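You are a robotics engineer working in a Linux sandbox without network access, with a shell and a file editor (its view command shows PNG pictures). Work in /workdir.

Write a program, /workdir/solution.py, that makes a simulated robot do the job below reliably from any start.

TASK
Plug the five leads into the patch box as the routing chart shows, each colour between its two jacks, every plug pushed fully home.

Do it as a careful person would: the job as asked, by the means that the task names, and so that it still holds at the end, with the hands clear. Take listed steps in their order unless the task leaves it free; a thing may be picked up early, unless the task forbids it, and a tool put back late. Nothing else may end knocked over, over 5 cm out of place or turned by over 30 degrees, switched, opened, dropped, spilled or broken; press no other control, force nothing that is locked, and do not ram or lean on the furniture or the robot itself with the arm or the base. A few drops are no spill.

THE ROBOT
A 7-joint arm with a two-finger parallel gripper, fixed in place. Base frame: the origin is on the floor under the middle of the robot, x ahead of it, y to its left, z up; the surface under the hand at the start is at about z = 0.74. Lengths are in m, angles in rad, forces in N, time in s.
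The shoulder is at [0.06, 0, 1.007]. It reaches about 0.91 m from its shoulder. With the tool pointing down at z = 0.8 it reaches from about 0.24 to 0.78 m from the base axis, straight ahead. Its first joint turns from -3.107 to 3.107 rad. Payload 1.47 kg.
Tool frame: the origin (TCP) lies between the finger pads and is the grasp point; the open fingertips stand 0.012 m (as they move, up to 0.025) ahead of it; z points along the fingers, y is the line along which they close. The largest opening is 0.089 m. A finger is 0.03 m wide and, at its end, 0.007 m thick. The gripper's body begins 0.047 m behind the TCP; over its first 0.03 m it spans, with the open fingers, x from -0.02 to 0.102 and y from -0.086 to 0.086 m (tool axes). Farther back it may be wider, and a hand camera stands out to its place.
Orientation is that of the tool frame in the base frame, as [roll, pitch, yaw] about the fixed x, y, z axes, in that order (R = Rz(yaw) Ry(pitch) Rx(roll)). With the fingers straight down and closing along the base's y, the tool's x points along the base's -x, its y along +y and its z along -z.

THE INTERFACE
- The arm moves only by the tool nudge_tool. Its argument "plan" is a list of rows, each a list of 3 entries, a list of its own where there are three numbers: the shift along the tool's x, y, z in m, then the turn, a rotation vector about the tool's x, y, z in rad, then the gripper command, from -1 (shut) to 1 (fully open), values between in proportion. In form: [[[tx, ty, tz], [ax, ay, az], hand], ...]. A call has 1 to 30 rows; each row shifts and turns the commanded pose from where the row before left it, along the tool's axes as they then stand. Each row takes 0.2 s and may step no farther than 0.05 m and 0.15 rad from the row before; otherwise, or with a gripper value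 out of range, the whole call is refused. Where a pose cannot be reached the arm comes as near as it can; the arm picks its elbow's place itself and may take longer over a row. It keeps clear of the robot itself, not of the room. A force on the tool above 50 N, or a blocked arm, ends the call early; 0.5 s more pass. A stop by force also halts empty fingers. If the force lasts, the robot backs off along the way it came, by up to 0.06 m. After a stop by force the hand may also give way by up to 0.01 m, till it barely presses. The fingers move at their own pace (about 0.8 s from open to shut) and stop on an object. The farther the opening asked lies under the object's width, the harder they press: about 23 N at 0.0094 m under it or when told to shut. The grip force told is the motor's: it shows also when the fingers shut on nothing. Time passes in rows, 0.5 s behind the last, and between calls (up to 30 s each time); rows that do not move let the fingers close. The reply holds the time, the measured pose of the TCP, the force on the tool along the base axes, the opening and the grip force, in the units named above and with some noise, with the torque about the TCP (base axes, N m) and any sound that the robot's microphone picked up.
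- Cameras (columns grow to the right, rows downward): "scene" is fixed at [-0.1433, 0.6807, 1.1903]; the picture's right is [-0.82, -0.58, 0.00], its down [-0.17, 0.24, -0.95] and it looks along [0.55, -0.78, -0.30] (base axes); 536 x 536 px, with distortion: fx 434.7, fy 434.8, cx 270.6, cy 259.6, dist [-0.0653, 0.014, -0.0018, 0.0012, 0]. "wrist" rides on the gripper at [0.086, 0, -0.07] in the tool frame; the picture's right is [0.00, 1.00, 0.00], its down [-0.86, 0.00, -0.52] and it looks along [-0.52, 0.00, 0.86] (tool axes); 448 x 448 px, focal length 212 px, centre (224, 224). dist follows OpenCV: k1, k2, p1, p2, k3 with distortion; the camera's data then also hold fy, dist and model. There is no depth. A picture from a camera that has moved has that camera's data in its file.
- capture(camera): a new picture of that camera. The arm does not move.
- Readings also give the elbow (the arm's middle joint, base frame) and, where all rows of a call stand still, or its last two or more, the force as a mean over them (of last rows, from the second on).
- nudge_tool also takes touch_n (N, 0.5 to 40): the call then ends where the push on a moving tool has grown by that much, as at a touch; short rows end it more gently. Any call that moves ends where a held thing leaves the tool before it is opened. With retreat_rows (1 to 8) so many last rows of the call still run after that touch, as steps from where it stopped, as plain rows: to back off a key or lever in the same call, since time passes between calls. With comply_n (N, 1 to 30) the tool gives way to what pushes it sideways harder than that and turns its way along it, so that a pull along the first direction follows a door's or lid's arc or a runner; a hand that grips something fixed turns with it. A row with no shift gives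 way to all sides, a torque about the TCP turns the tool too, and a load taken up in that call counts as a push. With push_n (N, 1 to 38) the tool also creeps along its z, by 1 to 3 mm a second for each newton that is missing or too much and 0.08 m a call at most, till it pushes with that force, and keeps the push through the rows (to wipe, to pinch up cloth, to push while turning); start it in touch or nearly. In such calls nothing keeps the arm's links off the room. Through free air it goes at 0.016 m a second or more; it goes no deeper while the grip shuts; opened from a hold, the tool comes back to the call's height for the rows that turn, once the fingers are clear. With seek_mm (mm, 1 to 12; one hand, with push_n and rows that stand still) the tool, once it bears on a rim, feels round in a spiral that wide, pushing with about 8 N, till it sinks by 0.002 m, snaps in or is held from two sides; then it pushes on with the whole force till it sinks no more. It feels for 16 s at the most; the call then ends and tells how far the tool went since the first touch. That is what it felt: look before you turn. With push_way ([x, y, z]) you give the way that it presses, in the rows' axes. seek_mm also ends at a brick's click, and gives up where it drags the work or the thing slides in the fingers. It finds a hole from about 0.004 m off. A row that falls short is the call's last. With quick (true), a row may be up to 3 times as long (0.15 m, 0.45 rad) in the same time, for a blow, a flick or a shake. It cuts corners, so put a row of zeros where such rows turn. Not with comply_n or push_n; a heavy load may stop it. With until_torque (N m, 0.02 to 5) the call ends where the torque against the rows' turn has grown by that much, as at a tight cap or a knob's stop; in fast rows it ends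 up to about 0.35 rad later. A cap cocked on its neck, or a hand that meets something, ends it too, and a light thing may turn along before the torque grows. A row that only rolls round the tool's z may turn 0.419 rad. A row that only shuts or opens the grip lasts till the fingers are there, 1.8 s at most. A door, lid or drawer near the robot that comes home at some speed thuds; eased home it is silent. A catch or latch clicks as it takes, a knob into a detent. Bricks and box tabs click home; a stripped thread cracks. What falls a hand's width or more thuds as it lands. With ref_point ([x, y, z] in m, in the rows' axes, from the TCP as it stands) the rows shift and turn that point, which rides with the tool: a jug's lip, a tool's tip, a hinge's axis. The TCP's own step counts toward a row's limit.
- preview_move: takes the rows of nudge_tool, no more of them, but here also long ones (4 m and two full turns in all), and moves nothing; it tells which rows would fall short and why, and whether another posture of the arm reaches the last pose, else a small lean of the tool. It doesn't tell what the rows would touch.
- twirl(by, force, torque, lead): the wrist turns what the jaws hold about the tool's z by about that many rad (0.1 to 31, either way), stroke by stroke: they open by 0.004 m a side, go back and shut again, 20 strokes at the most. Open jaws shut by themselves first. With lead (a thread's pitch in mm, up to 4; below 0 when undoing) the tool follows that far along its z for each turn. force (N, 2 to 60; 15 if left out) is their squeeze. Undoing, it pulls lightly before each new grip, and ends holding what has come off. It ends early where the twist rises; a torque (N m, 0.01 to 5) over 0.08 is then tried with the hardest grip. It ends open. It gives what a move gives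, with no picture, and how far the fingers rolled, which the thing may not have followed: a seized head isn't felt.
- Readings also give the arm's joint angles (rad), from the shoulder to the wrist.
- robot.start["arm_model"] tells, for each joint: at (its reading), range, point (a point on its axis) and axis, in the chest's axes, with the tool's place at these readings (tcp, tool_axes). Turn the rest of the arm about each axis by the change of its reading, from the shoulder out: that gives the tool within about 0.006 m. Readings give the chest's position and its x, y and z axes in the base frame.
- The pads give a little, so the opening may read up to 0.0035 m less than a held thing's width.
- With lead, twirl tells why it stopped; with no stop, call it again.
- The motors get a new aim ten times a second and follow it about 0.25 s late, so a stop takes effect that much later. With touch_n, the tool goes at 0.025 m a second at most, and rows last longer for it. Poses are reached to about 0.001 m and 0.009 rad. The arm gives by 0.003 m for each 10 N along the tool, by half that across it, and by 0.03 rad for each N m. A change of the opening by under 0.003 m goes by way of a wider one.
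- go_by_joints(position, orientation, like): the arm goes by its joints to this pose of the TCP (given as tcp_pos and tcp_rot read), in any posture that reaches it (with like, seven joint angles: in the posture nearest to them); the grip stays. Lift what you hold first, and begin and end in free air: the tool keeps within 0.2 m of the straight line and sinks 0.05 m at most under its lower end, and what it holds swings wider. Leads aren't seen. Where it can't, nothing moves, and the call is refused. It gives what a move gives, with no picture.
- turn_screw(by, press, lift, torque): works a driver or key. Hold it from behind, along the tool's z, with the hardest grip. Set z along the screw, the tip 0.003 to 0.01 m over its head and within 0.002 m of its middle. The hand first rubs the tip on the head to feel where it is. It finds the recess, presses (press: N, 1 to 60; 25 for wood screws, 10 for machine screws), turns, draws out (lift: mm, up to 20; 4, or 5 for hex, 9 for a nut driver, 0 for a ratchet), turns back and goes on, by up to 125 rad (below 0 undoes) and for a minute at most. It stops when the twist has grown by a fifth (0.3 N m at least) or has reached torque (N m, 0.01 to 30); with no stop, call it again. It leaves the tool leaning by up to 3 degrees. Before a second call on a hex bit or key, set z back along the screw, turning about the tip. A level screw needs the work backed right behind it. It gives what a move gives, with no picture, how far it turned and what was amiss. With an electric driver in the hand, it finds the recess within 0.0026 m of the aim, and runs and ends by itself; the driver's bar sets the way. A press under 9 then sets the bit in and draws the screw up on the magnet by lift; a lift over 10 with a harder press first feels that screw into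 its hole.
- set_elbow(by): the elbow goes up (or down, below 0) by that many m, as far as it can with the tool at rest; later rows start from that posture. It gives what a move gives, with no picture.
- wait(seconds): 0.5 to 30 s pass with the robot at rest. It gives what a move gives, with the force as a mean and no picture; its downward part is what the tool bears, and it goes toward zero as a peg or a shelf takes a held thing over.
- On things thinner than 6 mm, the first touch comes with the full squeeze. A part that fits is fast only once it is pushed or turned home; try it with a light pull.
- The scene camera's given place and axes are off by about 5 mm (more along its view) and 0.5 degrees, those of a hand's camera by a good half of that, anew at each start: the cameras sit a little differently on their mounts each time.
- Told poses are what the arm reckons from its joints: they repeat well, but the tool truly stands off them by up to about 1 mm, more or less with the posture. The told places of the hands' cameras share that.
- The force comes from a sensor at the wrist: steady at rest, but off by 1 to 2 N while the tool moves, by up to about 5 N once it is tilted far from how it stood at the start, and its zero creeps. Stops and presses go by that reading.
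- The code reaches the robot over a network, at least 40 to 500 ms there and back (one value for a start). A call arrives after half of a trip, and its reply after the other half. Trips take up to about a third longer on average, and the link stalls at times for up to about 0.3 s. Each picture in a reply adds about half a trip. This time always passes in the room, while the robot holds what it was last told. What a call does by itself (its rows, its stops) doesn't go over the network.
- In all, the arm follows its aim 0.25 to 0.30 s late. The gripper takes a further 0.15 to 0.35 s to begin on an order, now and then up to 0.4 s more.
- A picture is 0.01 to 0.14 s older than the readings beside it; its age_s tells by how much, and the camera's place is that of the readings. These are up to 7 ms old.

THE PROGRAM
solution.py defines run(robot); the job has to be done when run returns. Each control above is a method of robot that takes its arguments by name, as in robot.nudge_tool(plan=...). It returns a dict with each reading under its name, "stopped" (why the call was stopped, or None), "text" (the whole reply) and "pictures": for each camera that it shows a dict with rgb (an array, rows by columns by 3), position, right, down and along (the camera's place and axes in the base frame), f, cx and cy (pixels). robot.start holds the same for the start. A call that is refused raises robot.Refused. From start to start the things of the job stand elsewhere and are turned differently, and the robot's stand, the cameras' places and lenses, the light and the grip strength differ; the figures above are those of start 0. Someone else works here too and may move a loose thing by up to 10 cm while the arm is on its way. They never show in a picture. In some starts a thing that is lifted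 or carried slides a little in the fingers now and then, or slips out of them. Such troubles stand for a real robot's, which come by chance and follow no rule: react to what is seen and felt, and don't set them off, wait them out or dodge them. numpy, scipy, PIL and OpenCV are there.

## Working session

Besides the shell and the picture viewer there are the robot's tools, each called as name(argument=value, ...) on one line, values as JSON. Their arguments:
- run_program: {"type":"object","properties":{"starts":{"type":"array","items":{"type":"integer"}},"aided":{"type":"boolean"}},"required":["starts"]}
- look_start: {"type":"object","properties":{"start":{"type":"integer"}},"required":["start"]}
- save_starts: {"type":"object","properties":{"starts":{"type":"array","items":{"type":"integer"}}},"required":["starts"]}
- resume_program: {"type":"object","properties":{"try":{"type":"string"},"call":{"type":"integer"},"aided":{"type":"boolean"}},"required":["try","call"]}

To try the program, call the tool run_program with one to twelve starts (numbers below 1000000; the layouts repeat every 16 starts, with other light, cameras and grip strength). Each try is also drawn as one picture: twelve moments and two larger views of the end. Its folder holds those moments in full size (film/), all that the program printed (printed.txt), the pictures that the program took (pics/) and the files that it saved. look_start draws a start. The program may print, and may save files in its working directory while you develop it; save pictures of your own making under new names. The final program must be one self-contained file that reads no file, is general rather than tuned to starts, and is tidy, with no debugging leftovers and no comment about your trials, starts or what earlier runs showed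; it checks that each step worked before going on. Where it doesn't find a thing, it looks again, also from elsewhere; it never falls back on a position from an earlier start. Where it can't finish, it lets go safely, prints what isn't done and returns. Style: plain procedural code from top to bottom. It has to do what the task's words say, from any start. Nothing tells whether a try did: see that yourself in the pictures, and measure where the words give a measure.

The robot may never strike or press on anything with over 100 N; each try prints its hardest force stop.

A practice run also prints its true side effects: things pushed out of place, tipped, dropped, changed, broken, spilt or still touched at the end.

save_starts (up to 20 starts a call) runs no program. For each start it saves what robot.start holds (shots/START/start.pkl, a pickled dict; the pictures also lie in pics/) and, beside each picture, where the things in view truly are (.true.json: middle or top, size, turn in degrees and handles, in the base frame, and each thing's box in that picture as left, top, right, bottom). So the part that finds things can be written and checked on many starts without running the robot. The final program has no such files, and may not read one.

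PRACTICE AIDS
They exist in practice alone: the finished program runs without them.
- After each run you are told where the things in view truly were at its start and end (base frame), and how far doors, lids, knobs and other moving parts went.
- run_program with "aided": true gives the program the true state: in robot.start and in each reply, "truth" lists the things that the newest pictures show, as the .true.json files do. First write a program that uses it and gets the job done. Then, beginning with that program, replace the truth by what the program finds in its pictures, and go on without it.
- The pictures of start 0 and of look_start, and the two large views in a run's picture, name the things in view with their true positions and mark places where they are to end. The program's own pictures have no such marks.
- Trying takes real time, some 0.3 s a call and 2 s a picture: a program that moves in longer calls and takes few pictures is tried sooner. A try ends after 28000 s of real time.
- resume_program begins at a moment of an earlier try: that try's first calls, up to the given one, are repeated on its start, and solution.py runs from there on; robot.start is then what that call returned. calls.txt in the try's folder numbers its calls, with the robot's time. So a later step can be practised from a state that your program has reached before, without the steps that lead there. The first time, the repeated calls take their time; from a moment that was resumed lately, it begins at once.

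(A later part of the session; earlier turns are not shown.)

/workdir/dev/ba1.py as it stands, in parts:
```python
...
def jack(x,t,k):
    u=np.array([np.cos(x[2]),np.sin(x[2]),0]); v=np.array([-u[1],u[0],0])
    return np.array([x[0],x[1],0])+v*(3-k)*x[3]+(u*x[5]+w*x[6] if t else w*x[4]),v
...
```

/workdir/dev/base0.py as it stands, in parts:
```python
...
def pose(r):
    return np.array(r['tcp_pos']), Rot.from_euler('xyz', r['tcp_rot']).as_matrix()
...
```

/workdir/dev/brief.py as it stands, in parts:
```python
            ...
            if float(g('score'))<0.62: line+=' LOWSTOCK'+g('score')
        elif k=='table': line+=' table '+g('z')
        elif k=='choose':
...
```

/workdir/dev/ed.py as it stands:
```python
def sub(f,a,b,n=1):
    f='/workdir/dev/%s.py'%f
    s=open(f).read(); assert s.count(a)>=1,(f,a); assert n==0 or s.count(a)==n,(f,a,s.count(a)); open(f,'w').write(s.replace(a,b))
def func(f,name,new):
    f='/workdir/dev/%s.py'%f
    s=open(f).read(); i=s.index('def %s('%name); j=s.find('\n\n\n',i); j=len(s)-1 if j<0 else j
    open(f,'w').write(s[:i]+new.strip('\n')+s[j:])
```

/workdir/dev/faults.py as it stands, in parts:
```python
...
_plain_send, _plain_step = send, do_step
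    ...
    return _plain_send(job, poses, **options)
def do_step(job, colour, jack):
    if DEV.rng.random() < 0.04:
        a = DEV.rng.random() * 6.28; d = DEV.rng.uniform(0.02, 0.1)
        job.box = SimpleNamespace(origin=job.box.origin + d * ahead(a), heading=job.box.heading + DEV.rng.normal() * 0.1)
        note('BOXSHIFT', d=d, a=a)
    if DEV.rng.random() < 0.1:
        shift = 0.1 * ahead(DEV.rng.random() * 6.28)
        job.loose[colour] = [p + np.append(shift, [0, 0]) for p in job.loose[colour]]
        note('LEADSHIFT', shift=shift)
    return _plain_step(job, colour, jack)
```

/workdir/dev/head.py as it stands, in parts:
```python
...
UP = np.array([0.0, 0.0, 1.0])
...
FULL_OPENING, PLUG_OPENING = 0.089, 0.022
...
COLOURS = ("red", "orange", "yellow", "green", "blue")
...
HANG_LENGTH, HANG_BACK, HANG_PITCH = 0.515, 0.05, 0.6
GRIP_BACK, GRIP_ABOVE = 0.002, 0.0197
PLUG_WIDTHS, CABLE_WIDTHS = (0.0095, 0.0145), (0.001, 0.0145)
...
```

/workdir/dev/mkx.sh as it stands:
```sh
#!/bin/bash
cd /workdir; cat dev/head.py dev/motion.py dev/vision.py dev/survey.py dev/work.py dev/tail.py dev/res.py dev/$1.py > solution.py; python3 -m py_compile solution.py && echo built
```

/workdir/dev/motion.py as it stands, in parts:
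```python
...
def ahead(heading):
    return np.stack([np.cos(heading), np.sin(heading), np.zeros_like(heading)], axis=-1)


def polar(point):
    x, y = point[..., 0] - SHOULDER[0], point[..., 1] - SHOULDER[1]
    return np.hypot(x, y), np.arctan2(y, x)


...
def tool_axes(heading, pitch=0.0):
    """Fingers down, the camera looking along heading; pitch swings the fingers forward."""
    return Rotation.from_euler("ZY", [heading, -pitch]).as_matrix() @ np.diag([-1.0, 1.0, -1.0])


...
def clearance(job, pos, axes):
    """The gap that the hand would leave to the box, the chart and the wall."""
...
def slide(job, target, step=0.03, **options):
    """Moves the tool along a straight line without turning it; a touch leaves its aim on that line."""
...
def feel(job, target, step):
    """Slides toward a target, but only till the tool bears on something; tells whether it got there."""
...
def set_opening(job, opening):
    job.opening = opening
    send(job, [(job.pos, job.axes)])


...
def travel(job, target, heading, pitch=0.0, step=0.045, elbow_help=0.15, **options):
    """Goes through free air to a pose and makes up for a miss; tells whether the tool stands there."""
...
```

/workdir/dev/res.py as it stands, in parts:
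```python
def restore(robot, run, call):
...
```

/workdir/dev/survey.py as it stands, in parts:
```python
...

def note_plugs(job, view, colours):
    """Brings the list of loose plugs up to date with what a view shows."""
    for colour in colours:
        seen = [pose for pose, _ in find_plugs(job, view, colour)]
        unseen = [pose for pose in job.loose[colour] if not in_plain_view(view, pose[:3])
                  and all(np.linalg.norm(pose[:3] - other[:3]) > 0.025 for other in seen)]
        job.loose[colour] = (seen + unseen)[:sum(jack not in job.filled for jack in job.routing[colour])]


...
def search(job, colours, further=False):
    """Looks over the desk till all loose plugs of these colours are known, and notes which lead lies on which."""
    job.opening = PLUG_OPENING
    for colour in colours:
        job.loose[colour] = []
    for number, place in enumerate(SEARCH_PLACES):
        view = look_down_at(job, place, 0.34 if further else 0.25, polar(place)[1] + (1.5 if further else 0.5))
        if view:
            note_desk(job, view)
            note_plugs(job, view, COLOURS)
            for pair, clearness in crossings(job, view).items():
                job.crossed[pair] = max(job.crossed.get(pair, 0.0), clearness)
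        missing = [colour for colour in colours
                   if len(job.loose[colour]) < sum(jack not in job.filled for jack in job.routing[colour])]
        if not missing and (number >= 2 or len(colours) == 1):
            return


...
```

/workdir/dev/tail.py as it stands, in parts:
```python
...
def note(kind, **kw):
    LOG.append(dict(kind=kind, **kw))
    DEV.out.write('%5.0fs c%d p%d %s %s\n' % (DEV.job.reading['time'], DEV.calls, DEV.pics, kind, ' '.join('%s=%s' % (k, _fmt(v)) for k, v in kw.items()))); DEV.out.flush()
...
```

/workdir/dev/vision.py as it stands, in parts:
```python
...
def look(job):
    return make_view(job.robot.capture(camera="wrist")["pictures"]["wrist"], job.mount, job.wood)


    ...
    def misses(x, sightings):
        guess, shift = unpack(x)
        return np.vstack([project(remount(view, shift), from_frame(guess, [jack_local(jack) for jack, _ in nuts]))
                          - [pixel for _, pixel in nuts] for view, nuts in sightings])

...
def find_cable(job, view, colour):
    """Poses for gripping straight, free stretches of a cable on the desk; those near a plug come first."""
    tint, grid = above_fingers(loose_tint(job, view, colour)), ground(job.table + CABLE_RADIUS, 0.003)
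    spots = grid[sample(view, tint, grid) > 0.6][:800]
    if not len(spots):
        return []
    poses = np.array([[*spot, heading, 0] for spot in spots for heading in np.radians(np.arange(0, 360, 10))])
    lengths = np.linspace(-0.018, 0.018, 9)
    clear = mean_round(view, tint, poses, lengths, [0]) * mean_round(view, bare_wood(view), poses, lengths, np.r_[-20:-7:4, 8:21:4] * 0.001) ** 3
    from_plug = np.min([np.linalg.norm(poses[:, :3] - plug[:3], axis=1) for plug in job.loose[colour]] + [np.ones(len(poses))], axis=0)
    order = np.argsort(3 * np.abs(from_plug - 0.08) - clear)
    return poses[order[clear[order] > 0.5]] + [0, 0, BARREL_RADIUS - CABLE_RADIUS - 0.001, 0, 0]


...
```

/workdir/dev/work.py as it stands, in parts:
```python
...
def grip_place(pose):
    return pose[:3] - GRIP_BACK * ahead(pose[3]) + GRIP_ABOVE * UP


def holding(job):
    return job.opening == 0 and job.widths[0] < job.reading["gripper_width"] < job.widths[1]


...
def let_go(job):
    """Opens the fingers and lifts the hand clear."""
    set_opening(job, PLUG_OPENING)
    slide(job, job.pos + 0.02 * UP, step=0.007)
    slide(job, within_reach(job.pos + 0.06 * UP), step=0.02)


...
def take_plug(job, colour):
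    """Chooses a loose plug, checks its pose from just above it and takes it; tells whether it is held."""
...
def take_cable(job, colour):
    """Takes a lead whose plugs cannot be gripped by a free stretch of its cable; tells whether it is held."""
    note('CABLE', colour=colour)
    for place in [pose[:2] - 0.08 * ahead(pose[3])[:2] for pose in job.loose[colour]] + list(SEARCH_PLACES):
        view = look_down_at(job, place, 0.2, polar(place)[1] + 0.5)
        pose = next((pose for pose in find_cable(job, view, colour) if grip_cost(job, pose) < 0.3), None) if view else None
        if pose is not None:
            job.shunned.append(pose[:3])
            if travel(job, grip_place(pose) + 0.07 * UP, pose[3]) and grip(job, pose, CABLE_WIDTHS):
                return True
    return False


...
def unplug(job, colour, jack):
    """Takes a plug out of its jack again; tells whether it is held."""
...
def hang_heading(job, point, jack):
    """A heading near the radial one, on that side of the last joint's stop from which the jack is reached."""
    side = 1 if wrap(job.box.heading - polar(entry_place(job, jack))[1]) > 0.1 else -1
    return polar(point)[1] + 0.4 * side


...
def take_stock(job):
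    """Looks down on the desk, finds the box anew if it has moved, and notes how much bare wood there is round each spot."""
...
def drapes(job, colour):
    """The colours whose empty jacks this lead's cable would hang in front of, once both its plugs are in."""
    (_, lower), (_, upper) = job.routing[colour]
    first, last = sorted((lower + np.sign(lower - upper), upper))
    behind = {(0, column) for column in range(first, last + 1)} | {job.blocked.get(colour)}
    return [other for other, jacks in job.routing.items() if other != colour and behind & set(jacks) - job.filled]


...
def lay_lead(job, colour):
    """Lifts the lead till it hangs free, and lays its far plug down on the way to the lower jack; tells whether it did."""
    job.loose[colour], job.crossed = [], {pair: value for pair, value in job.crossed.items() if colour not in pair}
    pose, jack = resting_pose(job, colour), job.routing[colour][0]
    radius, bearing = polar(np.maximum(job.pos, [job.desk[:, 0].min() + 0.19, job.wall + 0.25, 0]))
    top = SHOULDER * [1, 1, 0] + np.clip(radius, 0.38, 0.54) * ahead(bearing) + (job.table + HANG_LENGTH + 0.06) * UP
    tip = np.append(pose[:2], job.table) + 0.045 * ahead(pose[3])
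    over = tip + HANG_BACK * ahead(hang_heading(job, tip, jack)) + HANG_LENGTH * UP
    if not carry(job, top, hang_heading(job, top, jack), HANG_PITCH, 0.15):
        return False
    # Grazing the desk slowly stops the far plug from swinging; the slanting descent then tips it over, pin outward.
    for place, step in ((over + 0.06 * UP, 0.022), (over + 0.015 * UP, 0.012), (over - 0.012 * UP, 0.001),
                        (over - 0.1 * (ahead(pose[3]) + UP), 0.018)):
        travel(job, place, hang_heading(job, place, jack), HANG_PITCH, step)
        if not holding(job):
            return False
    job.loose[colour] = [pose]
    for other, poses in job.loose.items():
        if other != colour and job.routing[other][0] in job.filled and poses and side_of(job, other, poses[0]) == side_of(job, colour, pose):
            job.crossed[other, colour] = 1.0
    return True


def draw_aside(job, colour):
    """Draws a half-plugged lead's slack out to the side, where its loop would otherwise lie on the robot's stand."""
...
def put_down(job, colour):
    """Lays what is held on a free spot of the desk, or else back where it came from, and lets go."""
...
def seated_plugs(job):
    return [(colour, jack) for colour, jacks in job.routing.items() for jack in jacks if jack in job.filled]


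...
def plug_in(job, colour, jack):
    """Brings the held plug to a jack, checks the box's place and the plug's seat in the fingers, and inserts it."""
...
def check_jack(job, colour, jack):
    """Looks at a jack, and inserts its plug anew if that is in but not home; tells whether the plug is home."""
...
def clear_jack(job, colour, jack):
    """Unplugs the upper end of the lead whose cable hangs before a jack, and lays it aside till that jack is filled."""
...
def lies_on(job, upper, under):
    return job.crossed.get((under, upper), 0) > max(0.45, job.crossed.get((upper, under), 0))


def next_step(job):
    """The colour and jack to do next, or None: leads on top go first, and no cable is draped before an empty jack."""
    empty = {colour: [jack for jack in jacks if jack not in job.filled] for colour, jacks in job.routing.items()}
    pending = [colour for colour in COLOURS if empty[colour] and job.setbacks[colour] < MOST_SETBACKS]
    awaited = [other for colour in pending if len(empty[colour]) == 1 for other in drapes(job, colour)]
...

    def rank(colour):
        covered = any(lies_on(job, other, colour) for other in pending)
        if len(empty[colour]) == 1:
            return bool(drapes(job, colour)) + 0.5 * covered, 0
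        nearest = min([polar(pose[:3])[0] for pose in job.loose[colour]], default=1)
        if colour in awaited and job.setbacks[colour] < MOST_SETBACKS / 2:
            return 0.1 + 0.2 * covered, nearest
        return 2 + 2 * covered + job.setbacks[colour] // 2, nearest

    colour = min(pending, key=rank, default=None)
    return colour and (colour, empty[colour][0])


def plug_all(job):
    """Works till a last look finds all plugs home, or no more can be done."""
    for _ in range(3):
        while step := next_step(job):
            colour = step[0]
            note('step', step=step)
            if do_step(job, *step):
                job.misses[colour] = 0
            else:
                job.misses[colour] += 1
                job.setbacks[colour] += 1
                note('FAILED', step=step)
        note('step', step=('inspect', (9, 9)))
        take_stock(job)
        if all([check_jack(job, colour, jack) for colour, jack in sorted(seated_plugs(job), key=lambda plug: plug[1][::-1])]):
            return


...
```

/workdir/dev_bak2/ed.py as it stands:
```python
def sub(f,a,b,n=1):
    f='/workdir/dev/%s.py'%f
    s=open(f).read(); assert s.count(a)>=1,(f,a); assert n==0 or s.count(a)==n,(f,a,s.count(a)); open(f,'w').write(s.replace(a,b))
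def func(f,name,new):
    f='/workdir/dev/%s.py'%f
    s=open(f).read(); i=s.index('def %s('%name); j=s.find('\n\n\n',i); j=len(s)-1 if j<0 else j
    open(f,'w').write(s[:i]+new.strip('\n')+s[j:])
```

View /workdir/v/p.png

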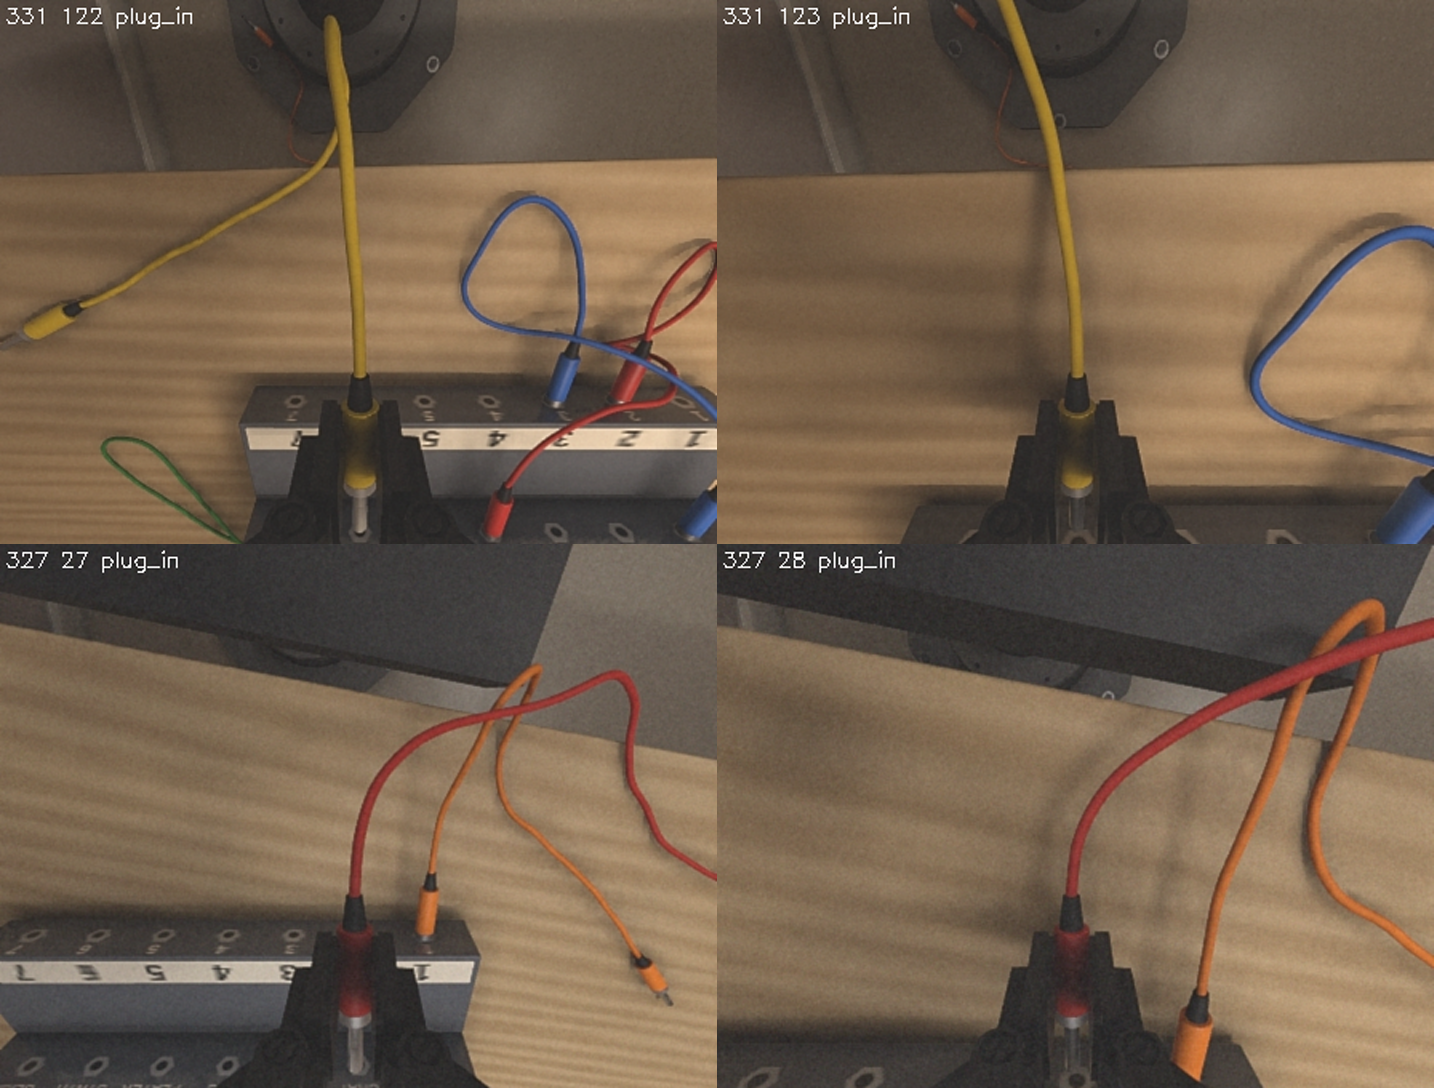

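```bash
cd /workdir && python3 dev/brief.py 026_start333 | grep "c304 p61"; python3 dev/brief.py 026_start321 | grep -A3 "c379 p91 red"; python3 - <<'EOF'
exec(open('dev/ed.py').read())
func('work','grip','''
def lower_fingers(job, place, heading):
    """Lowers the open fingers to a place; tells whether nothing kept them up."""
    if not travel(job, place + 0.02 * UP, heading, step=0.02):
        return False
    feel(job, place, 0.0016)
    note('lowered', above=job.pos[2] - place[2])
    return job.pos[2] < place[2] + 0.004


def grip(job, pose, widths=PLUG_WIDTHS):
    """Lowers the fingers round a plug or a cable and shuts them; tells whether they hold it."""
    place = grip_place(pose)
    front = place + 0.034 * ahead(pose[3])
    job.opening, job.widths, job.taken = PLUG_OPENING, widths, pose
    down = lower_fingers(job, place, pose[3])
    # Where something lies in the way, the fingers come down round the pin and push it aside as they slide back.
    if not down and clearance(job, front, tool_axes(pose[3])) > 0.005:
        note('WEDGE')
        slide(job, job.pos + 0.012 * UP)
        down = lower_fingers(job, front, pose[3]) and feel(job, np.append(place[:2], job.pos[2]), 0.002)
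    job.grip_above = job.pos[2] - pose[2]
    if down:
        set_opening(job, 0.0)
    note('grip', above=job.pos[2] - place[2], width=job.reading['gripper_width'])
    if not holding(job):
        let_go(job)
    return holding(job)
''')
func('work','do_step','''
def fetch(job, colour):
    """Takes a lead by a loose plug or, after repeated misses, by a seated plug or its cable; tells whether it is held."""
    if job.misses[colour] < MOST_MISSES:
        return take_plug(job, colour)
    job.misses[colour] = 0
    job.shunned += [pose[:3] for pose in job.loose[colour]]
    return any(unplug(job, colour, jack) for jack in job.routing[colour] if jack in job.filled) or take_cable(job, colour)


def do_step(job, colour):
    """Fetches a plug of the colour and plugs it into the lead's first empty jack; tells whether it is in."""
    take_stock(job)
    if job.jammed == empty_jacks(job, colour)[0]:
        clear_jack(job, colour, job.jammed)
        job.jammed = None
    if not fetch(job, colour):
        return False
    look(job)  # dev
    jack, *further = empty_jacks(job, colour)
    if further:
        job.misses[colour] = 0
        if lay_lead(job, colour) and job.widths == PLUG_WIDTHS:
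            plug_in(job, colour, jack)
    elif job.widths == PLUG_WIDTHS:
        draw_aside(job, colour)
        plug_in(job, colour, jack)
    if holding(job):
        put_down(job, colour)
        return False
    if job.opening == 0:
        let_go(job)
    check_jack(job, colour, jack)
    return jack in job.filled
''')
func('work','next_step','''
def next_colour(job):
    """The lead to work on next, or None: leads on top go first, and no cable is draped before an empty jack."""
    pending = [colour for colour in COLOURS if empty_jacks(job, colour) and job.setbacks[colour] < MOST_SETBACKS]
    begun = [colour for colour in pending if len(empty_jacks(job, colour)) == 1]
    awaited = [other for colour in begun for other in drapes(job, colour)]
    awaited += [other for colour in awaited for other in pending if lies_on(job, other, colour)]

    def rank(colour):
        covered = any(lies_on(job, other, colour) for other in pending)
        nearest = min([polar(pose[:3])[0] for pose in job.loose[colour]], default=1)
        if colour in begun:
            return bool(drapes(job, colour)) + 0.5 * covered, 0
        if colour in awaited and job.setbacks[colour] < MOST_SETBACKS / 2:
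            return 0.1 + 0.2 * covered, nearest
        return 2 + 2 * covered + job.setbacks[colour] // 2, nearest

    return min(pending, key=rank, default=None)
''')
func('work','plug_all','''
def plug_all(job):
    """Works till a last look finds all plugs home, or no more can be done."""
    for _ in range(4):
        while colour := next_colour(job):
            note('step', step=(colour, empty_jacks(job, colour)[0]))
            if do_step(job, colour):
                job.misses[colour] = 0
            else:
                job.misses[colour] += 1
                job.setbacks[colour] += 1
                note('FAILED', step=colour)
        note('step', step=('inspect', (9, 9)))
        take_stock(job)
        if all([check_jack(job, colour, jack) for colour, jack in sorted(seated_plugs(job), key=lambda plug: plug[1][::-1])]):
            return
''')
sub('survey','''def note_plugs(job, view, colours):
    """Brings the list of loose plugs up to date with what a view shows."""
    for colour in colours:''','''def empty_jacks(job, colour):
    return [jack for jack in job.routing[colour] if jack not in job.filled]


def note_plugs(job, view):
    """Brings the list of loose plugs up to date with what a view shows."""
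    for colour in COLOURS:''')
sub('survey','[:sum(jack not in job.filled for jack in job.routing[colour])]','[:len(empty_jacks(job, colour))]')
sub('survey','note_plugs(job, view, COLOURS)','note_plugs(job, view)')
sub('work','note_plugs(job, view, COLOURS)','note_plugs(job, view)')
sub('survey','''        missing = [colour for colour in colours
                   if len(job.loose[colour]) < sum(jack not in job.filled for jack in job.routing[colour])]
''','''        missing = [colour for colour in colours if len(job.loose[colour]) < len(empty_jacks(job, colour))]
''')
sub('work','''    over = tip + HANG_BACK * ahead(hang_heading(job, tip, jack)) + HANG_LENGTH * UP
''','''    length = HANG_LENGTH if job.widths == PLUG_WIDTHS else HANG_LENGTH - CABLE_GRIP
    over = tip + HANG_BACK * ahead(hang_heading(job, tip, jack)) + length * UP
''')
sub('work','pose[:2] - 0.08 * ahead(pose[3])[:2]','pose[:2] - CABLE_GRIP * ahead(pose[3])[:2]')
sub('vision','np.abs(from_plug - 0.08)','np.abs(from_plug - CABLE_GRIP)')
sub('head','GRIP_BACK, GRIP_ABOVE = 0.002, 0.0197','GRIP_BACK, GRIP_ABOVE, CABLE_GRIP = 0.002, 0.0197, 0.08')
s=open('dev/faults.py').read().replace('def do_step(job, colour, jack)','def do_step(job, colour)').replace('_plain_step(job, colour, jack)','_plain_step(job, colour)'); open('dev/faults.py','w').write(s)
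s=open('dev/brief.py').read().replace("        elif k=='table':","        elif k=='lowered':\n            if float(g('above'))>0.002: line+=' LOW'+mm('above')\n        elif k=='table':",1); open('dev/brief.py','w').write(s)
EOF
cat > dev/x1.py <<'EOF'
import os
def _run(robot):
    run, call, colour = open('/workdir/dev/x1.txt').read().split()
    job = restore(robot, run, int(call))
    search(job, [colour])
    for _ in range(6):
        if not empty_jacks(job, colour): break
        note('step', step=(colour, empty_jacks(job, colour)[0]))
        if do_step(job, colour): break
        job.misses[colour] += 1; note('FAILED', step=colour)
    look(job)
EOF
echo "025_start299 272 green" > dev/x1.txt; bash dev/mkx.sh x1; sed -n 270,274p runs/025_start299/calls.txt | cut -c1-150
```

```text
      c304 p61 CLEAR shares=() take0.78 spot[0.03,0.27] r0.047 box8+2 HAND2/-6 push1 21.2 seek 4.3 p2(2.9 s0 15N) p2(-0.0 s0 11N) p2(-2.6 s0 12N) p2(-5.8 s0 12N) p2(-7.6 s1 15N) p2(-7.6 s1 17N) seat-1.5
917s c379 p91 red,(0,1) take0.85 GRIP a2.6 w12.9 spot[-0.14,0.29] r0.033 box8+2 HAND5/-5 push1 11.5 p2(5.6 s0 14N) p2(2.7 s0 12N) p2(0.4 s0 13N) p2(-1.8 s0 13N) p2(-3.6 s1 13N) p2(-4.7 s1 16N) p2(-4.7 s1 19N) seat-1.5
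1028s c426 p98 red,(1,3) take0.97 box9+3 h-0/-0 push1 11.3 p2(0.8 s1 9N) p2(-0.1 s1 18N) seat-0.5
1096s c456 p105 blue,(1,0) take0.89 box3+4 h1/1 push1 11.0 p2(1.5 s0 10N) p2(-0.8 s1 14N) p2(-0.8 s1 17N) seat-1.5
1161s c485 p112 orange,(1,1)
built
270 639.8 s nudge_tool
271 641.0 s nudge_tool
272 641.1 s capture
273 643.8 s nudge_tool
274 649.9 s go_by_joints
```

resume_program(try="025_start299", call=272, aided=true)

```text
start 299: the program ran to its end; ended at 769 s after 53 calls; force stops 0; side effects: none; picture: runs/027_start299/film.png
truly, at the start (base frame, m): blue lead middle [0.594, -0.309, 0.743]; blue plug middle [0.556, -0.179, 0.746], turned -180.0 degrees; blue plug middle [0.616, -0.156, 0.747], turned 20.0 degrees; orange lead middle [0.349, -0.33, 0.742]; orange plug middle [0.327, -0.188, 0.746], turned -167.0 degrees; orange plug middle [0.367, -0.188, 0.746], turned -134.0 degrees; green lead middle [0.631, -0.22, 0.743]; green plug middle [0.688, -0.086, 0.746], turned 146.0 degrees; green plug middle [0.722, -0.11, 0.746], turned 152.0 degrees; red lead middle [0.279, -0.177, 0.734]; red plug middle [0.33, -0.044, 0.746], turned 149.0 degrees; red plug middle [0.364, -0.064, 0.746], turned 149.0 degrees; yellow lead middle [0.462, -0.271, 0.742]; yellow plug middle [0.425, -0.132, 0.746], turned -168.0 degrees; yellow plug middle [0.465, -0.128, 0.746], turned -138.0 degrees
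truly, at the end (base frame, m): blue lead middle [0.367, 0.168, 0.773]; blue plug middle [0.424, 0.165, 0.766], turned -92.0 degrees; blue plug middle [0.507, 0.259, 0.818], turned -91.0 degrees; orange lead middle [0.345, 0.2, 0.763]; orange plug middle [0.427, 0.261, 0.766], turned -97.0 degrees; orange plug middle [0.506, 0.211, 0.818], turned -93.0 degrees; green lead middle [0.304, 0.197, 0.75]; green plug middle [0.371, 0.395, 0.747], turned -13.0 degrees; green plug middle [0.422, 0.069, 0.766], turned 98.0 degrees; red lead middle [0.372, 0.207, 0.776]; red plug middle [0.426, 0.213, 0.766], turned 89.0 degrees; red plug middle [0.503, 0.116, 0.818], turned 90.0 degrees; yellow lead middle [0.281, -0.046, 0.739]; yellow plug middle [0.421, 0.021, 0.766], turned -93.0 degrees; yellow plug middle [0.389, -0.185, 0.747], turned -135.0 degrees; patch box middle [0.534, 0.115, 0.792], turned -91.0 degrees
```

```bash
cd /workdir && cut -c1-170 runs/027_start299/out.txt
```

```text
  653s c4 p1 step step=(green, (0, 4))
  657s c6 p2 stock score=0.8162 shift=[0.0007, -0.0027, 0.0] turn=-0.0117
  662s c9 p3 choose effort=0 known=[0.6848, -0.0989, 0.7465, 0.3814, 0.0] plugs=((0.6573, [0.6836, -0.0989, 0.7465, 0.315, 0.0]), (3.7793, [0.6673, -0.0843, 0.7465, 0.900
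  664s c11 p4 take colour=green first=[0.6836, -0.0989, 0.7465, 0.315, 0.0] free=[0.6829, -0.0992, 0.7494, 0.3247, -0.1271] free_score=0.9553 flat=[0.6838, -0.0989, 0.746
  672s c17 p4 lowered above=0.0112
  672s c17 p4 WEDGE 
  677s c20 p4 lowered above=0.0000
  683s c22 p4 grip above=0.0000 width=0.0128
  683s c23 p5 spot spot=[0.375, 0.385, 0.7465] local=[-0.0666, 0.2668] room=0.0950 span=0.3154 twisted=False heading=1.5367
  746s c36 p6 boxcheck agreeing=4 plugs=6 shift=[0.0, 0.0002, 0.0] turn=-0.0021
  746s c36 p6 inhand slid=-0.0011 tilt=-1.2938
  756s c41 p7 push1 short=0.0160
  759s c42 p7 push2 short=0.0039 snaps=0 force=11.7247
  760s c43 p7 push2 short=0.0011 snaps=0 force=12.1293
  761s c44 p7 push2 short=-0.0016 snaps=1 force=12.0270
  762s c45 p7 push2 short=-0.0025 snaps=1 force=15.4261
  763s c46 p7 push2 short=-0.0026 snaps=1 force=18.0323
  769s c52 p8 seated jack=(0, 4) gap=-0.0015
```

```bash
cd /workdir && bash dev/mkfinal.sh && wc -l solution.py && sed -n 1,420p solution.py
```

```text
built final
1270 solution.py
longest lines [(128, 791), (129, 501), (130, 476), (130, 979), (131, 1165), (132, 823), (133, 269), (133, 499), (135, 600), (141, 1030), (145, 599), (148, 835)]
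1270 solution.py
"""Plugs the five leads into the patch box as the routing chart shows.

The robot finds the desk, the box and the chart with its wrist camera. It then takes the leads one
by one: it lifts a lead clear by one plug, lays the other plug down beside the box, pushes the held
plug into its lower jack, and fetches the laid plug for the upper jack.
"""
from types import SimpleNamespace

import cv2
import numpy as np
from scipy.optimize import least_squares
from scipy.spatial.transform import Rotation

# The robot. The hand is a set of balls (x, y, z, radius) in the tool frame.
UP = np.array([0.0, 0.0, 1.0])
SHOULDER = np.array([0.06, 0.0, 1.007])
WRIST_REACH, WRIST_BACK, WRIST_UP, LEAST_RADIUS = 0.635, 0.076, 0.247, 0.2
FULL_OPENING, PLUG_OPENING = 0.089, 0.022
FINGERTIP, CAMERA_BACK, FINGER_ROW = 0.0252, 0.086, 246
FINGER_BALLS = np.array([[-0.01, 0.003, 0.019, 0.006], [0.01, 0.003, 0.019, 0.006],
                         [0, 0.005, -0.002, 0.015], [0, 0.02, -0.03, 0.017]])
BODY_BALLS = np.array([[0, -0.045, -0.065, 0.022], [0, 0.045, -0.065, 0.022], [0, 0, -0.075, 0.03],
                       [0, -0.02, -0.11, 0.048], [0, 0.02, -0.11, 0.048], [0.086, 0, -0.075, 0.022],
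                       [0, 0, -0.18, 0.05], [0, 0, -0.26, 0.06]])
STAND_FRONT, STAND_HALF_WIDTH = 0.16, 0.2
MOUNT_DOUBT = np.array([0.003, 0.003, 0.008, 0.006, 0.006, 0.006])

# The desk: its rough height and the part of the room that is searched.
ROUGH_TABLE = 0.74
AREA_X, AREA_Y = (0.10, 0.95), (-0.65, 0.65)
SEARCH_PLACES = np.array([(0.29, -0.22), (0.45, -0.22), (0.61, -0.22), (0.52, 0.05), (0.32, 0.05), (0.3, 0.3), (0.52, 0.33)])

# Colours, as shifts of (log red/green, log blue/green) from the wood's.
COLOURS = ("red", "orange", "yellow", "green", "blue")
TINTS = {"red": (0.58, 0.18), "orange": (0.34, -0.25), "yellow": (0.0, -0.52), "green": (-0.54, -0.19),
         "blue": (-0.38, 0.64), "grey": (-0.13, 0.18)}
TINT_FLOOR = {"blue": 0.58}

# The patch box. A jack is (tier, column): tier 0 is the lower one, column 0 the leftmost.
BOX_HALF_WIDTH, BOX_DEPTH, JACK_PITCH = 0.178, 0.2, 0.048
TIER_FRONT, TIER_TOP, JACK_HEIGHT = (0.0, 0.08), (0.052, 0.104), (0.026, 0.078)
BOX_BLOCKS = [((front, -BOX_HALF_WIDTH, 0), (BOX_DEPTH, BOX_HALF_WIDTH, top)) for front, top in zip(TIER_FRONT, TIER_TOP)]
JACKS = [(tier, column) for tier in (0, 1) for column in range(7)]
NUT_CELL = 0.0004

# The chart: its sheet's corners, clockwise from the top left, and its dots as shares of the sheet.
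SHEET = np.array([[0.057, 0.21, 0.279], [0.057, -0.21, 0.279], [-0.062, -0.21, 0.071], [-0.062, 0.21, 0.071]])
DOT_ROWS, DOT_COLUMNS = (0.764, 0.324), 0.095 + 0.135 * np.arange(7)
CHART_BLOCKS = [((-0.09, -0.16, 0), (0.09, 0.16, 0.01)), ((-0.06, -0.16, 0), (0.09, 0.16, 0.08))] + [
    ((-0.065 + 0.02 * k, -0.21, 0.068 + 0.035 * k), (-0.035 + 0.02 * k, 0.21, 0.105 + 0.035 * k)) for k in range(6)]

# A lead. A plug's pose is (x, y, z of its barrel's middle, heading, rise).
BARREL_LENGTH, BARREL_RADIUS, TIP_AHEAD, PIN_LENGTH, CABLE_RADIUS = 0.034, 0.0065, 0.053, 0.030, 0.002
CABLE_SPAN, TAUT_SPAN, LOOP_REACH = 0.32, 0.4, 0.185
HANG_LENGTH, HANG_BACK, HANG_PITCH = 0.515, 0.05, 0.6
GRIP_BACK, GRIP_ABOVE, CABLE_GRIP = 0.002, 0.0197, 0.08
PLUG_WIDTHS, CABLE_WIDTHS = (0.0095, 0.0145), (0.001, 0.0145)
PLUG_SCORE, SEATED_SCORE = 0.45, 0.55
HELD_ENDS, HELD_STRETCH = np.array([-0.02, 0.0167]), 0.031

# Handling.
ENTRY_GAP, ENTRY_RAISE, CARRY_HEIGHT, CARRY_HELP, ROOM_CELL = 0.012, 0.0007, 0.155, 0.6, 0.005
MOST_SLIDE, MOST_TILT, MOST_GAP, MOST_MISSES, MOST_SETBACKS = 0.012, 0.3, 0.0025, 3, 16
SNAG_FORCE, HOME_FORCE, JAM_FORCE, PUSH_STIFFNESS = 7, 16, 20, 1900


class Stuck(Exception):
    """The job cannot go on."""


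# ---------------------------------------------------------------- geometry

def wrap(angle):
    return (angle + np.pi) % (2 * np.pi) - np.pi


def ahead(heading):
    return np.stack([np.cos(heading), np.sin(heading), np.zeros_like(heading)], axis=-1)


def polar(point):
    x, y = point[..., 0] - SHOULDER[0], point[..., 1] - SHOULDER[1]
    return np.hypot(x, y), np.arctan2(y, x)


def frame_axes(thing):
    """Columns: into the thing, to its left, up."""
    return np.column_stack([ahead(thing.heading), ahead(thing.heading + np.pi / 2), UP])


def from_frame(thing, local):
    return thing.origin + np.asarray(local) @ frame_axes(thing).T


def to_frame(thing, points):
    return (points - thing.origin) @ frame_axes(thing)


def block_gap(thing, blocks, points):
    """The distance of each point from the nearest of a thing's blocks."""
    local = to_frame(thing, points)
    return np.min([np.linalg.norm(local - np.clip(local, low, high), axis=-1) for low, high in blocks], axis=0)


def tool_axes(heading, pitch=0.0):
    """Fingers down, the camera looking along heading; pitch swings the fingers forward."""
    return Rotation.from_euler("ZY", [heading, -pitch]).as_matrix() @ np.diag([-1.0, 1.0, -1.0])


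def farthest(height):
    """How far from the first joint's axis the upright tool reaches at a height."""
    return WRIST_BACK + np.sqrt(max(WRIST_REACH ** 2 - (height + WRIST_UP - SHOULDER[2]) ** 2, 0.02))


def within_reach(point):
    radius, bearing = polar(point)
    return point + (np.clip(radius, LEAST_RADIUS, farthest(point[2])) - radius) * ahead(bearing)


def clearance(job, pos, axes):
    """The gap that the hand would leave to the box, the chart and the wall."""
    finger = FINGER_BALLS + [0, max(job.opening, 2 * BARREL_RADIUS) / 2, 0, 0]
    balls = np.vstack([finger, finger * [1, -1, 1, 1], BODY_BALLS])
    centres = pos + balls[:, :3] @ axes.T
    gaps = [centres[:, 1] - job.wall]
    gaps += [block_gap(thing, blocks, centres) for thing, blocks in ((job.box, BOX_BLOCKS), (job.chart, CHART_BLOCKS)) if thing]
    return float(np.min(np.array(gaps) - balls[:, 3]))


# ---------------------------------------------------------------- moving

def measured(job):
    return np.array(job.reading["tcp_pos"]), Rotation.from_euler("xyz", job.reading["tcp_rot"]).as_matrix()


def force(job):
    return np.array(job.reading["ft_force"])


def wound_heading(job):
    """The tool's heading, counting the whole turn that the last joint may have made."""
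    guess = np.pi + polar(job.pos)[1] - job.reading["joint angles"][6]
    return guess + wrap(np.arctan2(-job.axes[0, 1], job.axes[1, 1]) - guess)


def winding(job, target, heading, elbow_help):
    """The same heading, give or take a whole turn, such that the last joint gets there with so much help."""
    bearing, start = polar(target)[1], wound_heading(job)
    nearest = start + wrap(heading - start)
    return nearest if abs(nearest - bearing - np.pi) < np.pi + elbow_help else bearing + (heading - bearing) % (2 * np.pi)


def send(job, poses, **options):
    """Runs the tool through (position, axes) poses; tells whether it got through them all."""
    hand = float(np.clip(2 * job.opening / FULL_OPENING - 1, -1, 1))
    for first in range(0, len(poses), 30):
        plan = []
        for pos, axes in poses[first:first + 30]:
            turn = Rotation.from_matrix(job.axes.T @ axes).as_rotvec()
            plan.append([(job.axes.T @ (pos - job.pos)).tolist(), turn.tolist(), hand])
            job.pos, job.axes = pos, axes
        try:
            job.reading = job.robot.nudge_tool(plan=plan, **options)
        except job.robot.Refused:
            job.pos, job.axes = measured(job)
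            return False
        job.snaps += "snap" in job.reading["text"].partition("heard")[2]
        if job.reading["stopped"] or "out of reach" in job.reading["text"]:
            job.pos, job.axes = measured(job)
            return False
    return True


def slide(job, target, step=0.03, **options):
    """Moves the tool along a straight line without turning it; a touch leaves its aim on that line."""
    start, axes, way = job.pos, job.axes, target - job.pos
    rows = int(np.linalg.norm(way) / step) + 1
    arrived = send(job, [(start + way * (i + 1) / rows, axes) for i in range(rows)], **options)
    if "on the row's line" in (job.reading["stopped"] or ""):
        job.pos, job.axes = start + way * ((job.pos - start) @ way) / (way @ way), axes
    return arrived


def ease(job):
    """Takes the pressure off by aiming at where the tool stands."""
    send(job, [measured(job)])


def feel(job, target, step):
    """Slides toward a target, but only till the tool bears on something; tells whether it got there."""
    way, free = (target - job.pos) / np.linalg.norm(target - job.pos), force(job)
    for _ in range(4):
        if slide(job, target, step, touch_n=4):
            return True
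        slide(job, job.pos + 0.002 * way)
        if (free - force(job)) @ way > 3:
            break
    ease(job)
    return False


def set_opening(job, opening):
    job.opening = opening
    send(job, [(job.pos, job.axes)])


def off_aim(job):
    """How far the tool is from its aim, in multiples of what the arm usually misses it by."""
    pos, axes = measured(job)
    return max(np.linalg.norm(pos - job.pos) / 0.0014, Rotation.from_matrix(axes.T @ job.axes).magnitude() / 0.014)


def arc(start, target, headings, pitch, step):
    """Poses that swing round the robot's base from a (position, axes) pose, easing in and out."""
    (r0, a0), (r1, a1) = polar(start[0]), polar(target)
    leans = [Rotation.from_matrix(axes @ tool_axes(heading).T).as_rotvec()
             for axes, heading in zip((start[1], tool_axes(headings[1], pitch)), headings)]
    length = np.linalg.norm([r1 - r0, max(r0, r1) * (a1 - a0), target[2] - start[0][2]])
    rows = int(max(length / step, (abs(headings[1] - headings[0]) + np.linalg.norm(leans[1] - leans[0])) / 0.14)) + 1
    speeds = np.r_[0.5, np.ones(rows - 1), 0.5, 0.1]
    poses = []
    for t in np.cumsum(speeds) / speeds.sum():
        pos = SHOULDER + (r0 + t * (r1 - r0)) * ahead(a0 + t * (a1 - a0))
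        pos[2] = start[0][2] + t * (target[2] - start[0][2])
        lean = Rotation.from_rotvec(leans[0] + t * (leans[1] - leans[0])).as_matrix()
        poses.append((pos, lean @ tool_axes(headings[0] + t * (headings[1] - headings[0]))))
    return poses


def free_way(job, target, headings, pitch, step):
    """Poses to a target, by a higher way where the direct one comes near something; None if there is none."""
    (first, last), start = headings, (job.pos, job.axes)
    margin = min(0.02, clearance(job, *start) - 0.002, clearance(job, target, tool_axes(last, pitch)) - 0.002)
    ways = [arc(start, target, headings, pitch, step)]
    for height in job.table + np.array([0.17, 0.24, 0.34]):
        over_start, over_end = (within_reach(np.append(end[:2], max(end[2], height))) for end in (job.pos, target))
        rise = arc(start, over_start, (first, first), 0.0, step)
        cross = arc(rise[-1], over_end, headings, 0.0, step)
        ways.append(rise + cross + arc(cross[-1], target, (last, last), pitch, step))
    return next((poses for poses in ways if all(clearance(job, *pose) > margin for pose in poses)), None)


def travel(job, target, heading, pitch=0.0, step=0.045, elbow_help=0.15, **options):
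    """Goes through free air to a pose and makes up for a miss; tells whether the tool stands there."""
    for _ in range(3):
        if off_aim(job) > 1:
            job.pos, job.axes = measured(job)
        poses = free_way(job, target, (wound_heading(job), winding(job, target, heading, elbow_help)), pitch, step)
        if not poses:
            return False
        arrived = send(job, poses, **options)
        if job.reading["stopped"] or arrived and off_aim(job) <= 1:
            return arrived
    return np.linalg.norm(measured(job)[0] - target) < 0.004


def unwind(job):
    """Brings a swung or wound-up arm back to its plain posture, high above the desk."""
    joints, bearing = job.reading["joint angles"], polar(job.pos)[1]
    if abs(joints[0] - bearing) < 0.5 and -0.5 < joints[2] < 0.35:
        return
    place = np.array([0.38, max(job.wall + 0.42, 0.0), job.table + 0.45])
    rise = within_reach(np.append(job.pos[:2], place[2]))
    heading, bearing = wound_heading(job), polar(place)[1]
    travel(job, rise, polar(rise)[1] + np.clip(heading - polar(job.pos)[1], 0.5, 2 * np.pi - 0.5))
    if job.pos[2] > place[2] - 0.1:
        try:
            job.reading = job.robot.go_by_joints(position=place.tolist(), like=[bearing, -0.4, 0, 1.8, 0, 1.75, 2.4],
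                                                 orientation=Rotation.from_matrix(tool_axes(bearing + 0.7)).as_euler("xyz").tolist())
        except job.robot.Refused:
            return
        job.pos, job.axes = measured(job)


# ---------------------------------------------------------------- pictures

def chroma(rgb):
    logs = np.log(cv2.GaussianBlur(rgb.astype(np.float32), (0, 0), 0.6) + 6)
    return np.dstack([logs[..., 0] - logs[..., 1], logs[..., 2] - logs[..., 1]])


def remount(view, mount):
    """The view with the camera shifted and turned on its mount, in the camera's own axes."""
    told = np.column_stack([view.told[name] for name in ("right", "down", "along")])
    moved = SimpleNamespace(**vars(view))
    moved.position = view.told["position"] + told @ mount[:3]
    moved.axes = told @ Rotation.from_rotvec(mount[3:]).as_matrix()
    return moved


def make_view(picture, mount, wood):
    rgb = np.asarray(picture["rgb"])
    view = SimpleNamespace(told=picture, rgb=rgb, f=picture["f"], centre=np.array([picture["cx"], picture["cy"]]) - 0.5,
                           light=np.log(rgb.astype(np.float32).mean(axis=2) + 6), chroma=chroma(rgb))
    view = remount(view, mount)
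    view.wood = wood_chroma(view) if wood is None else wood
    view.tints = {name: share(view, name) for name in TINTS}
    return view


def look(job):
    return make_view(job.robot.capture(camera="wrist")["pictures"]["wrist"], job.mount, job.wood)


def project(view, points):
    local = (points - view.position) @ view.axes
    return view.centre + view.f * local[..., :2] / np.maximum(local[..., 2:], 1e-3)


def ray(view, pixel):
    way = view.axes @ np.append((np.asarray(pixel) - view.centre) / view.f, 1.0)
    return way / np.linalg.norm(way)


def sample(view, image, points, outside=0.0):
    """The picture's values at points of the room, given as rows by columns by 3."""
    pixels = project(view, points).astype(np.float32)
    return cv2.remap(image, pixels[..., 0], pixels[..., 1], cv2.INTER_LINEAR, borderValue=float(outside))


def above_fingers(image):
    clear = image.astype(np.float32)
    clear[FINGER_ROW:] = 0
    return clear


def ground(height, cell):
    """A level grid over the work area: x grows with the row, y with the column."""
    x, y = np.meshgrid(np.arange(*AREA_X, cell), np.arange(*AREA_Y, cell), indexing="ij")
    return np.dstack([x, y, np.full_like(x, height)])


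def wood_chroma(view):
    """The commonest warm colour at the table's height; all other colours are judged against it."""
    seen = sample(view, above_fingers(view.chroma), ground(ROUGH_TABLE, 0.005)).reshape(-1, 2)
    warmth = seen[:, 0] - seen[:, 1]
    return np.median(seen[warmth >= 0.75 * np.percentile(warmth, 97)], axis=0)


def share(view, name):
    """How far each pixel's colour has gone from the wood's toward a named colour, 0 to 1."""
    goal, floor = np.array(TINTS[name]), TINT_FLOOR.get(name, 0.0)
    size = np.linalg.norm(goal)
    shift = view.chroma - view.wood
    along = shift @ goal / size
    aside = np.abs(shift[..., 0] * goal[1] - shift[..., 1] * goal[0]) / size
    gate = np.clip((0.06 + 0.42 * along - aside) / 0.06, 0, 1)
    return (np.clip((along / size - floor) / (1 - floor) / 0.78, 0, 1) * gate).astype(np.float32)


def bare_wood(view):
    return above_fingers(np.linalg.norm(cv2.GaussianBlur(view.chroma, (0, 0), 1.2) - view.wood, axis=2) < 0.1)


# ---------------------------------------------------------------- the patch box

def jack_local(jack):
    """A jack's mouth in the box's frame, whose origin is the foot of the middle of its front."""
    tier, column = jack
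    return np.array([TIER_FRONT[tier], (3 - column) * JACK_PITCH, JACK_HEIGHT[tier]])


def surface_height(box, points):
    """How high the table or the box's decks reach under the points."""
    local = to_frame(box, points)
    inside = (np.abs(local[..., 1]) < BOX_HALF_WIDTH) & (local[..., 0] > 0) & (local[..., 0] < BOX_DEPTH)
    return box.origin[2] + inside * np.where(local[..., 0] > TIER_FRONT[1], TIER_TOP[1], TIER_TOP[0])


def spot_box(view, table):
    """Finds the box from above by its two grey decks, each with a white label strip; also gives a score."""
    cell = 0.004
    grey = above_fingers(view.tints["grey"])
    around = cv2.morphologyEx(view.light, cv2.MORPH_OPEN, np.ones((25, 25), np.uint8))
    white = grey * np.clip((view.light - around - 0.25) / 0.3, 0, 1)
    wood = bare_wood(view)
    grids = [ground(table + top, cell) for top in TIER_TOP]
    maps = [[sample(view, image, grid) for image in (white, grey - white - wood)] for grid in grids]
    dx, dy = np.mgrid[-70:71, -70:71] * cell
    best = (0.0, None)
    for heading in np.radians(np.arange(-60, 61, 2)):
        depth = dx * np.cos(heading) + dy * np.sin(heading)
        wide = np.abs(dy * np.cos(heading) - dx * np.sin(heading)) < BOX_HALF_WIDTH
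        score = 0
        for (strips, decks), front, back in zip(maps, TIER_FRONT, (TIER_FRONT[1], BOX_DEPTH)):
            for image, near, far in ((strips, front + 0.003, front + 0.022), (decks, front + 0.026, back)):
                kernel = (wide & (depth > near) & (depth < far)).astype(np.float32)
                score = score + cv2.filter2D(image, -1, kernel / kernel.sum() / 4, borderType=cv2.BORDER_CONSTANT)
        peak = np.unravel_index(np.argmax(score), score.shape)
        if score[peak] > best[0]:
            best = (score[peak], SimpleNamespace(origin=np.append(grids[0][peak][:2], table), heading=heading))
    return best[1], best[0]


def nut_template():
    y, x = np.mgrid[-76:77, -76:77] * NUT_CELL / 3
    flats = np.max([np.abs(x * np.sin(a) + y * np.cos(a)) for a in (0, np.pi / 3, -np.pi / 3)], axis=0)
    nut = np.where(np.hypot(x, y) < 0.0036, -0.8, flats < 0.0075).astype(np.float32)
    return cv2.GaussianBlur(cv2.resize(nut, (51, 51), interpolation=cv2.INTER_AREA), (0, 0), 1.5)


def find_nuts(view, box, reach):
    """The pixels of the jacks' hex nuts that show within reach of where they are expected."""
    template, span = nut_template(), int(reach / NUT_CELL)
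    rows, columns = np.mgrid[-span - 25:span + 26, -span - 25:span + 26] * NUT_CELL
    patch = np.dstack([np.zeros_like(rows), columns, rows])
    found = []
    for jack in JACKS:
        face = sample(view, view.light, from_frame(box, jack_local(jack) + patch), view.light.mean())
        fit = cv2.matchTemplate(np.exp(face), template, cv2.TM_CCOEFF_NORMED)
        i, j = np.unravel_index(np.argmax(fit), fit.shape)
        if fit[i, j] > 0.72 and 0 < min(i, j) and max(i, j) < 2 * span:
            di, dj = (0.5 * (a - c) / (a - 2 * b + c - 1e-9) for a, b, c in (fit[i - 1:i + 2, j], fit[i, j - 1:j + 2]))
            offset = np.array([0, j + dj - span, i + di - span]) * NUT_CELL
            found.append((jack, project(view, from_frame(box, jack_local(jack) + offset))))
    return found


def fit_box(views, box, mount, mount_doubt, reach):
    """Fits the box's place and the camera's mount to the nuts seen; also tells how many agree."""
```

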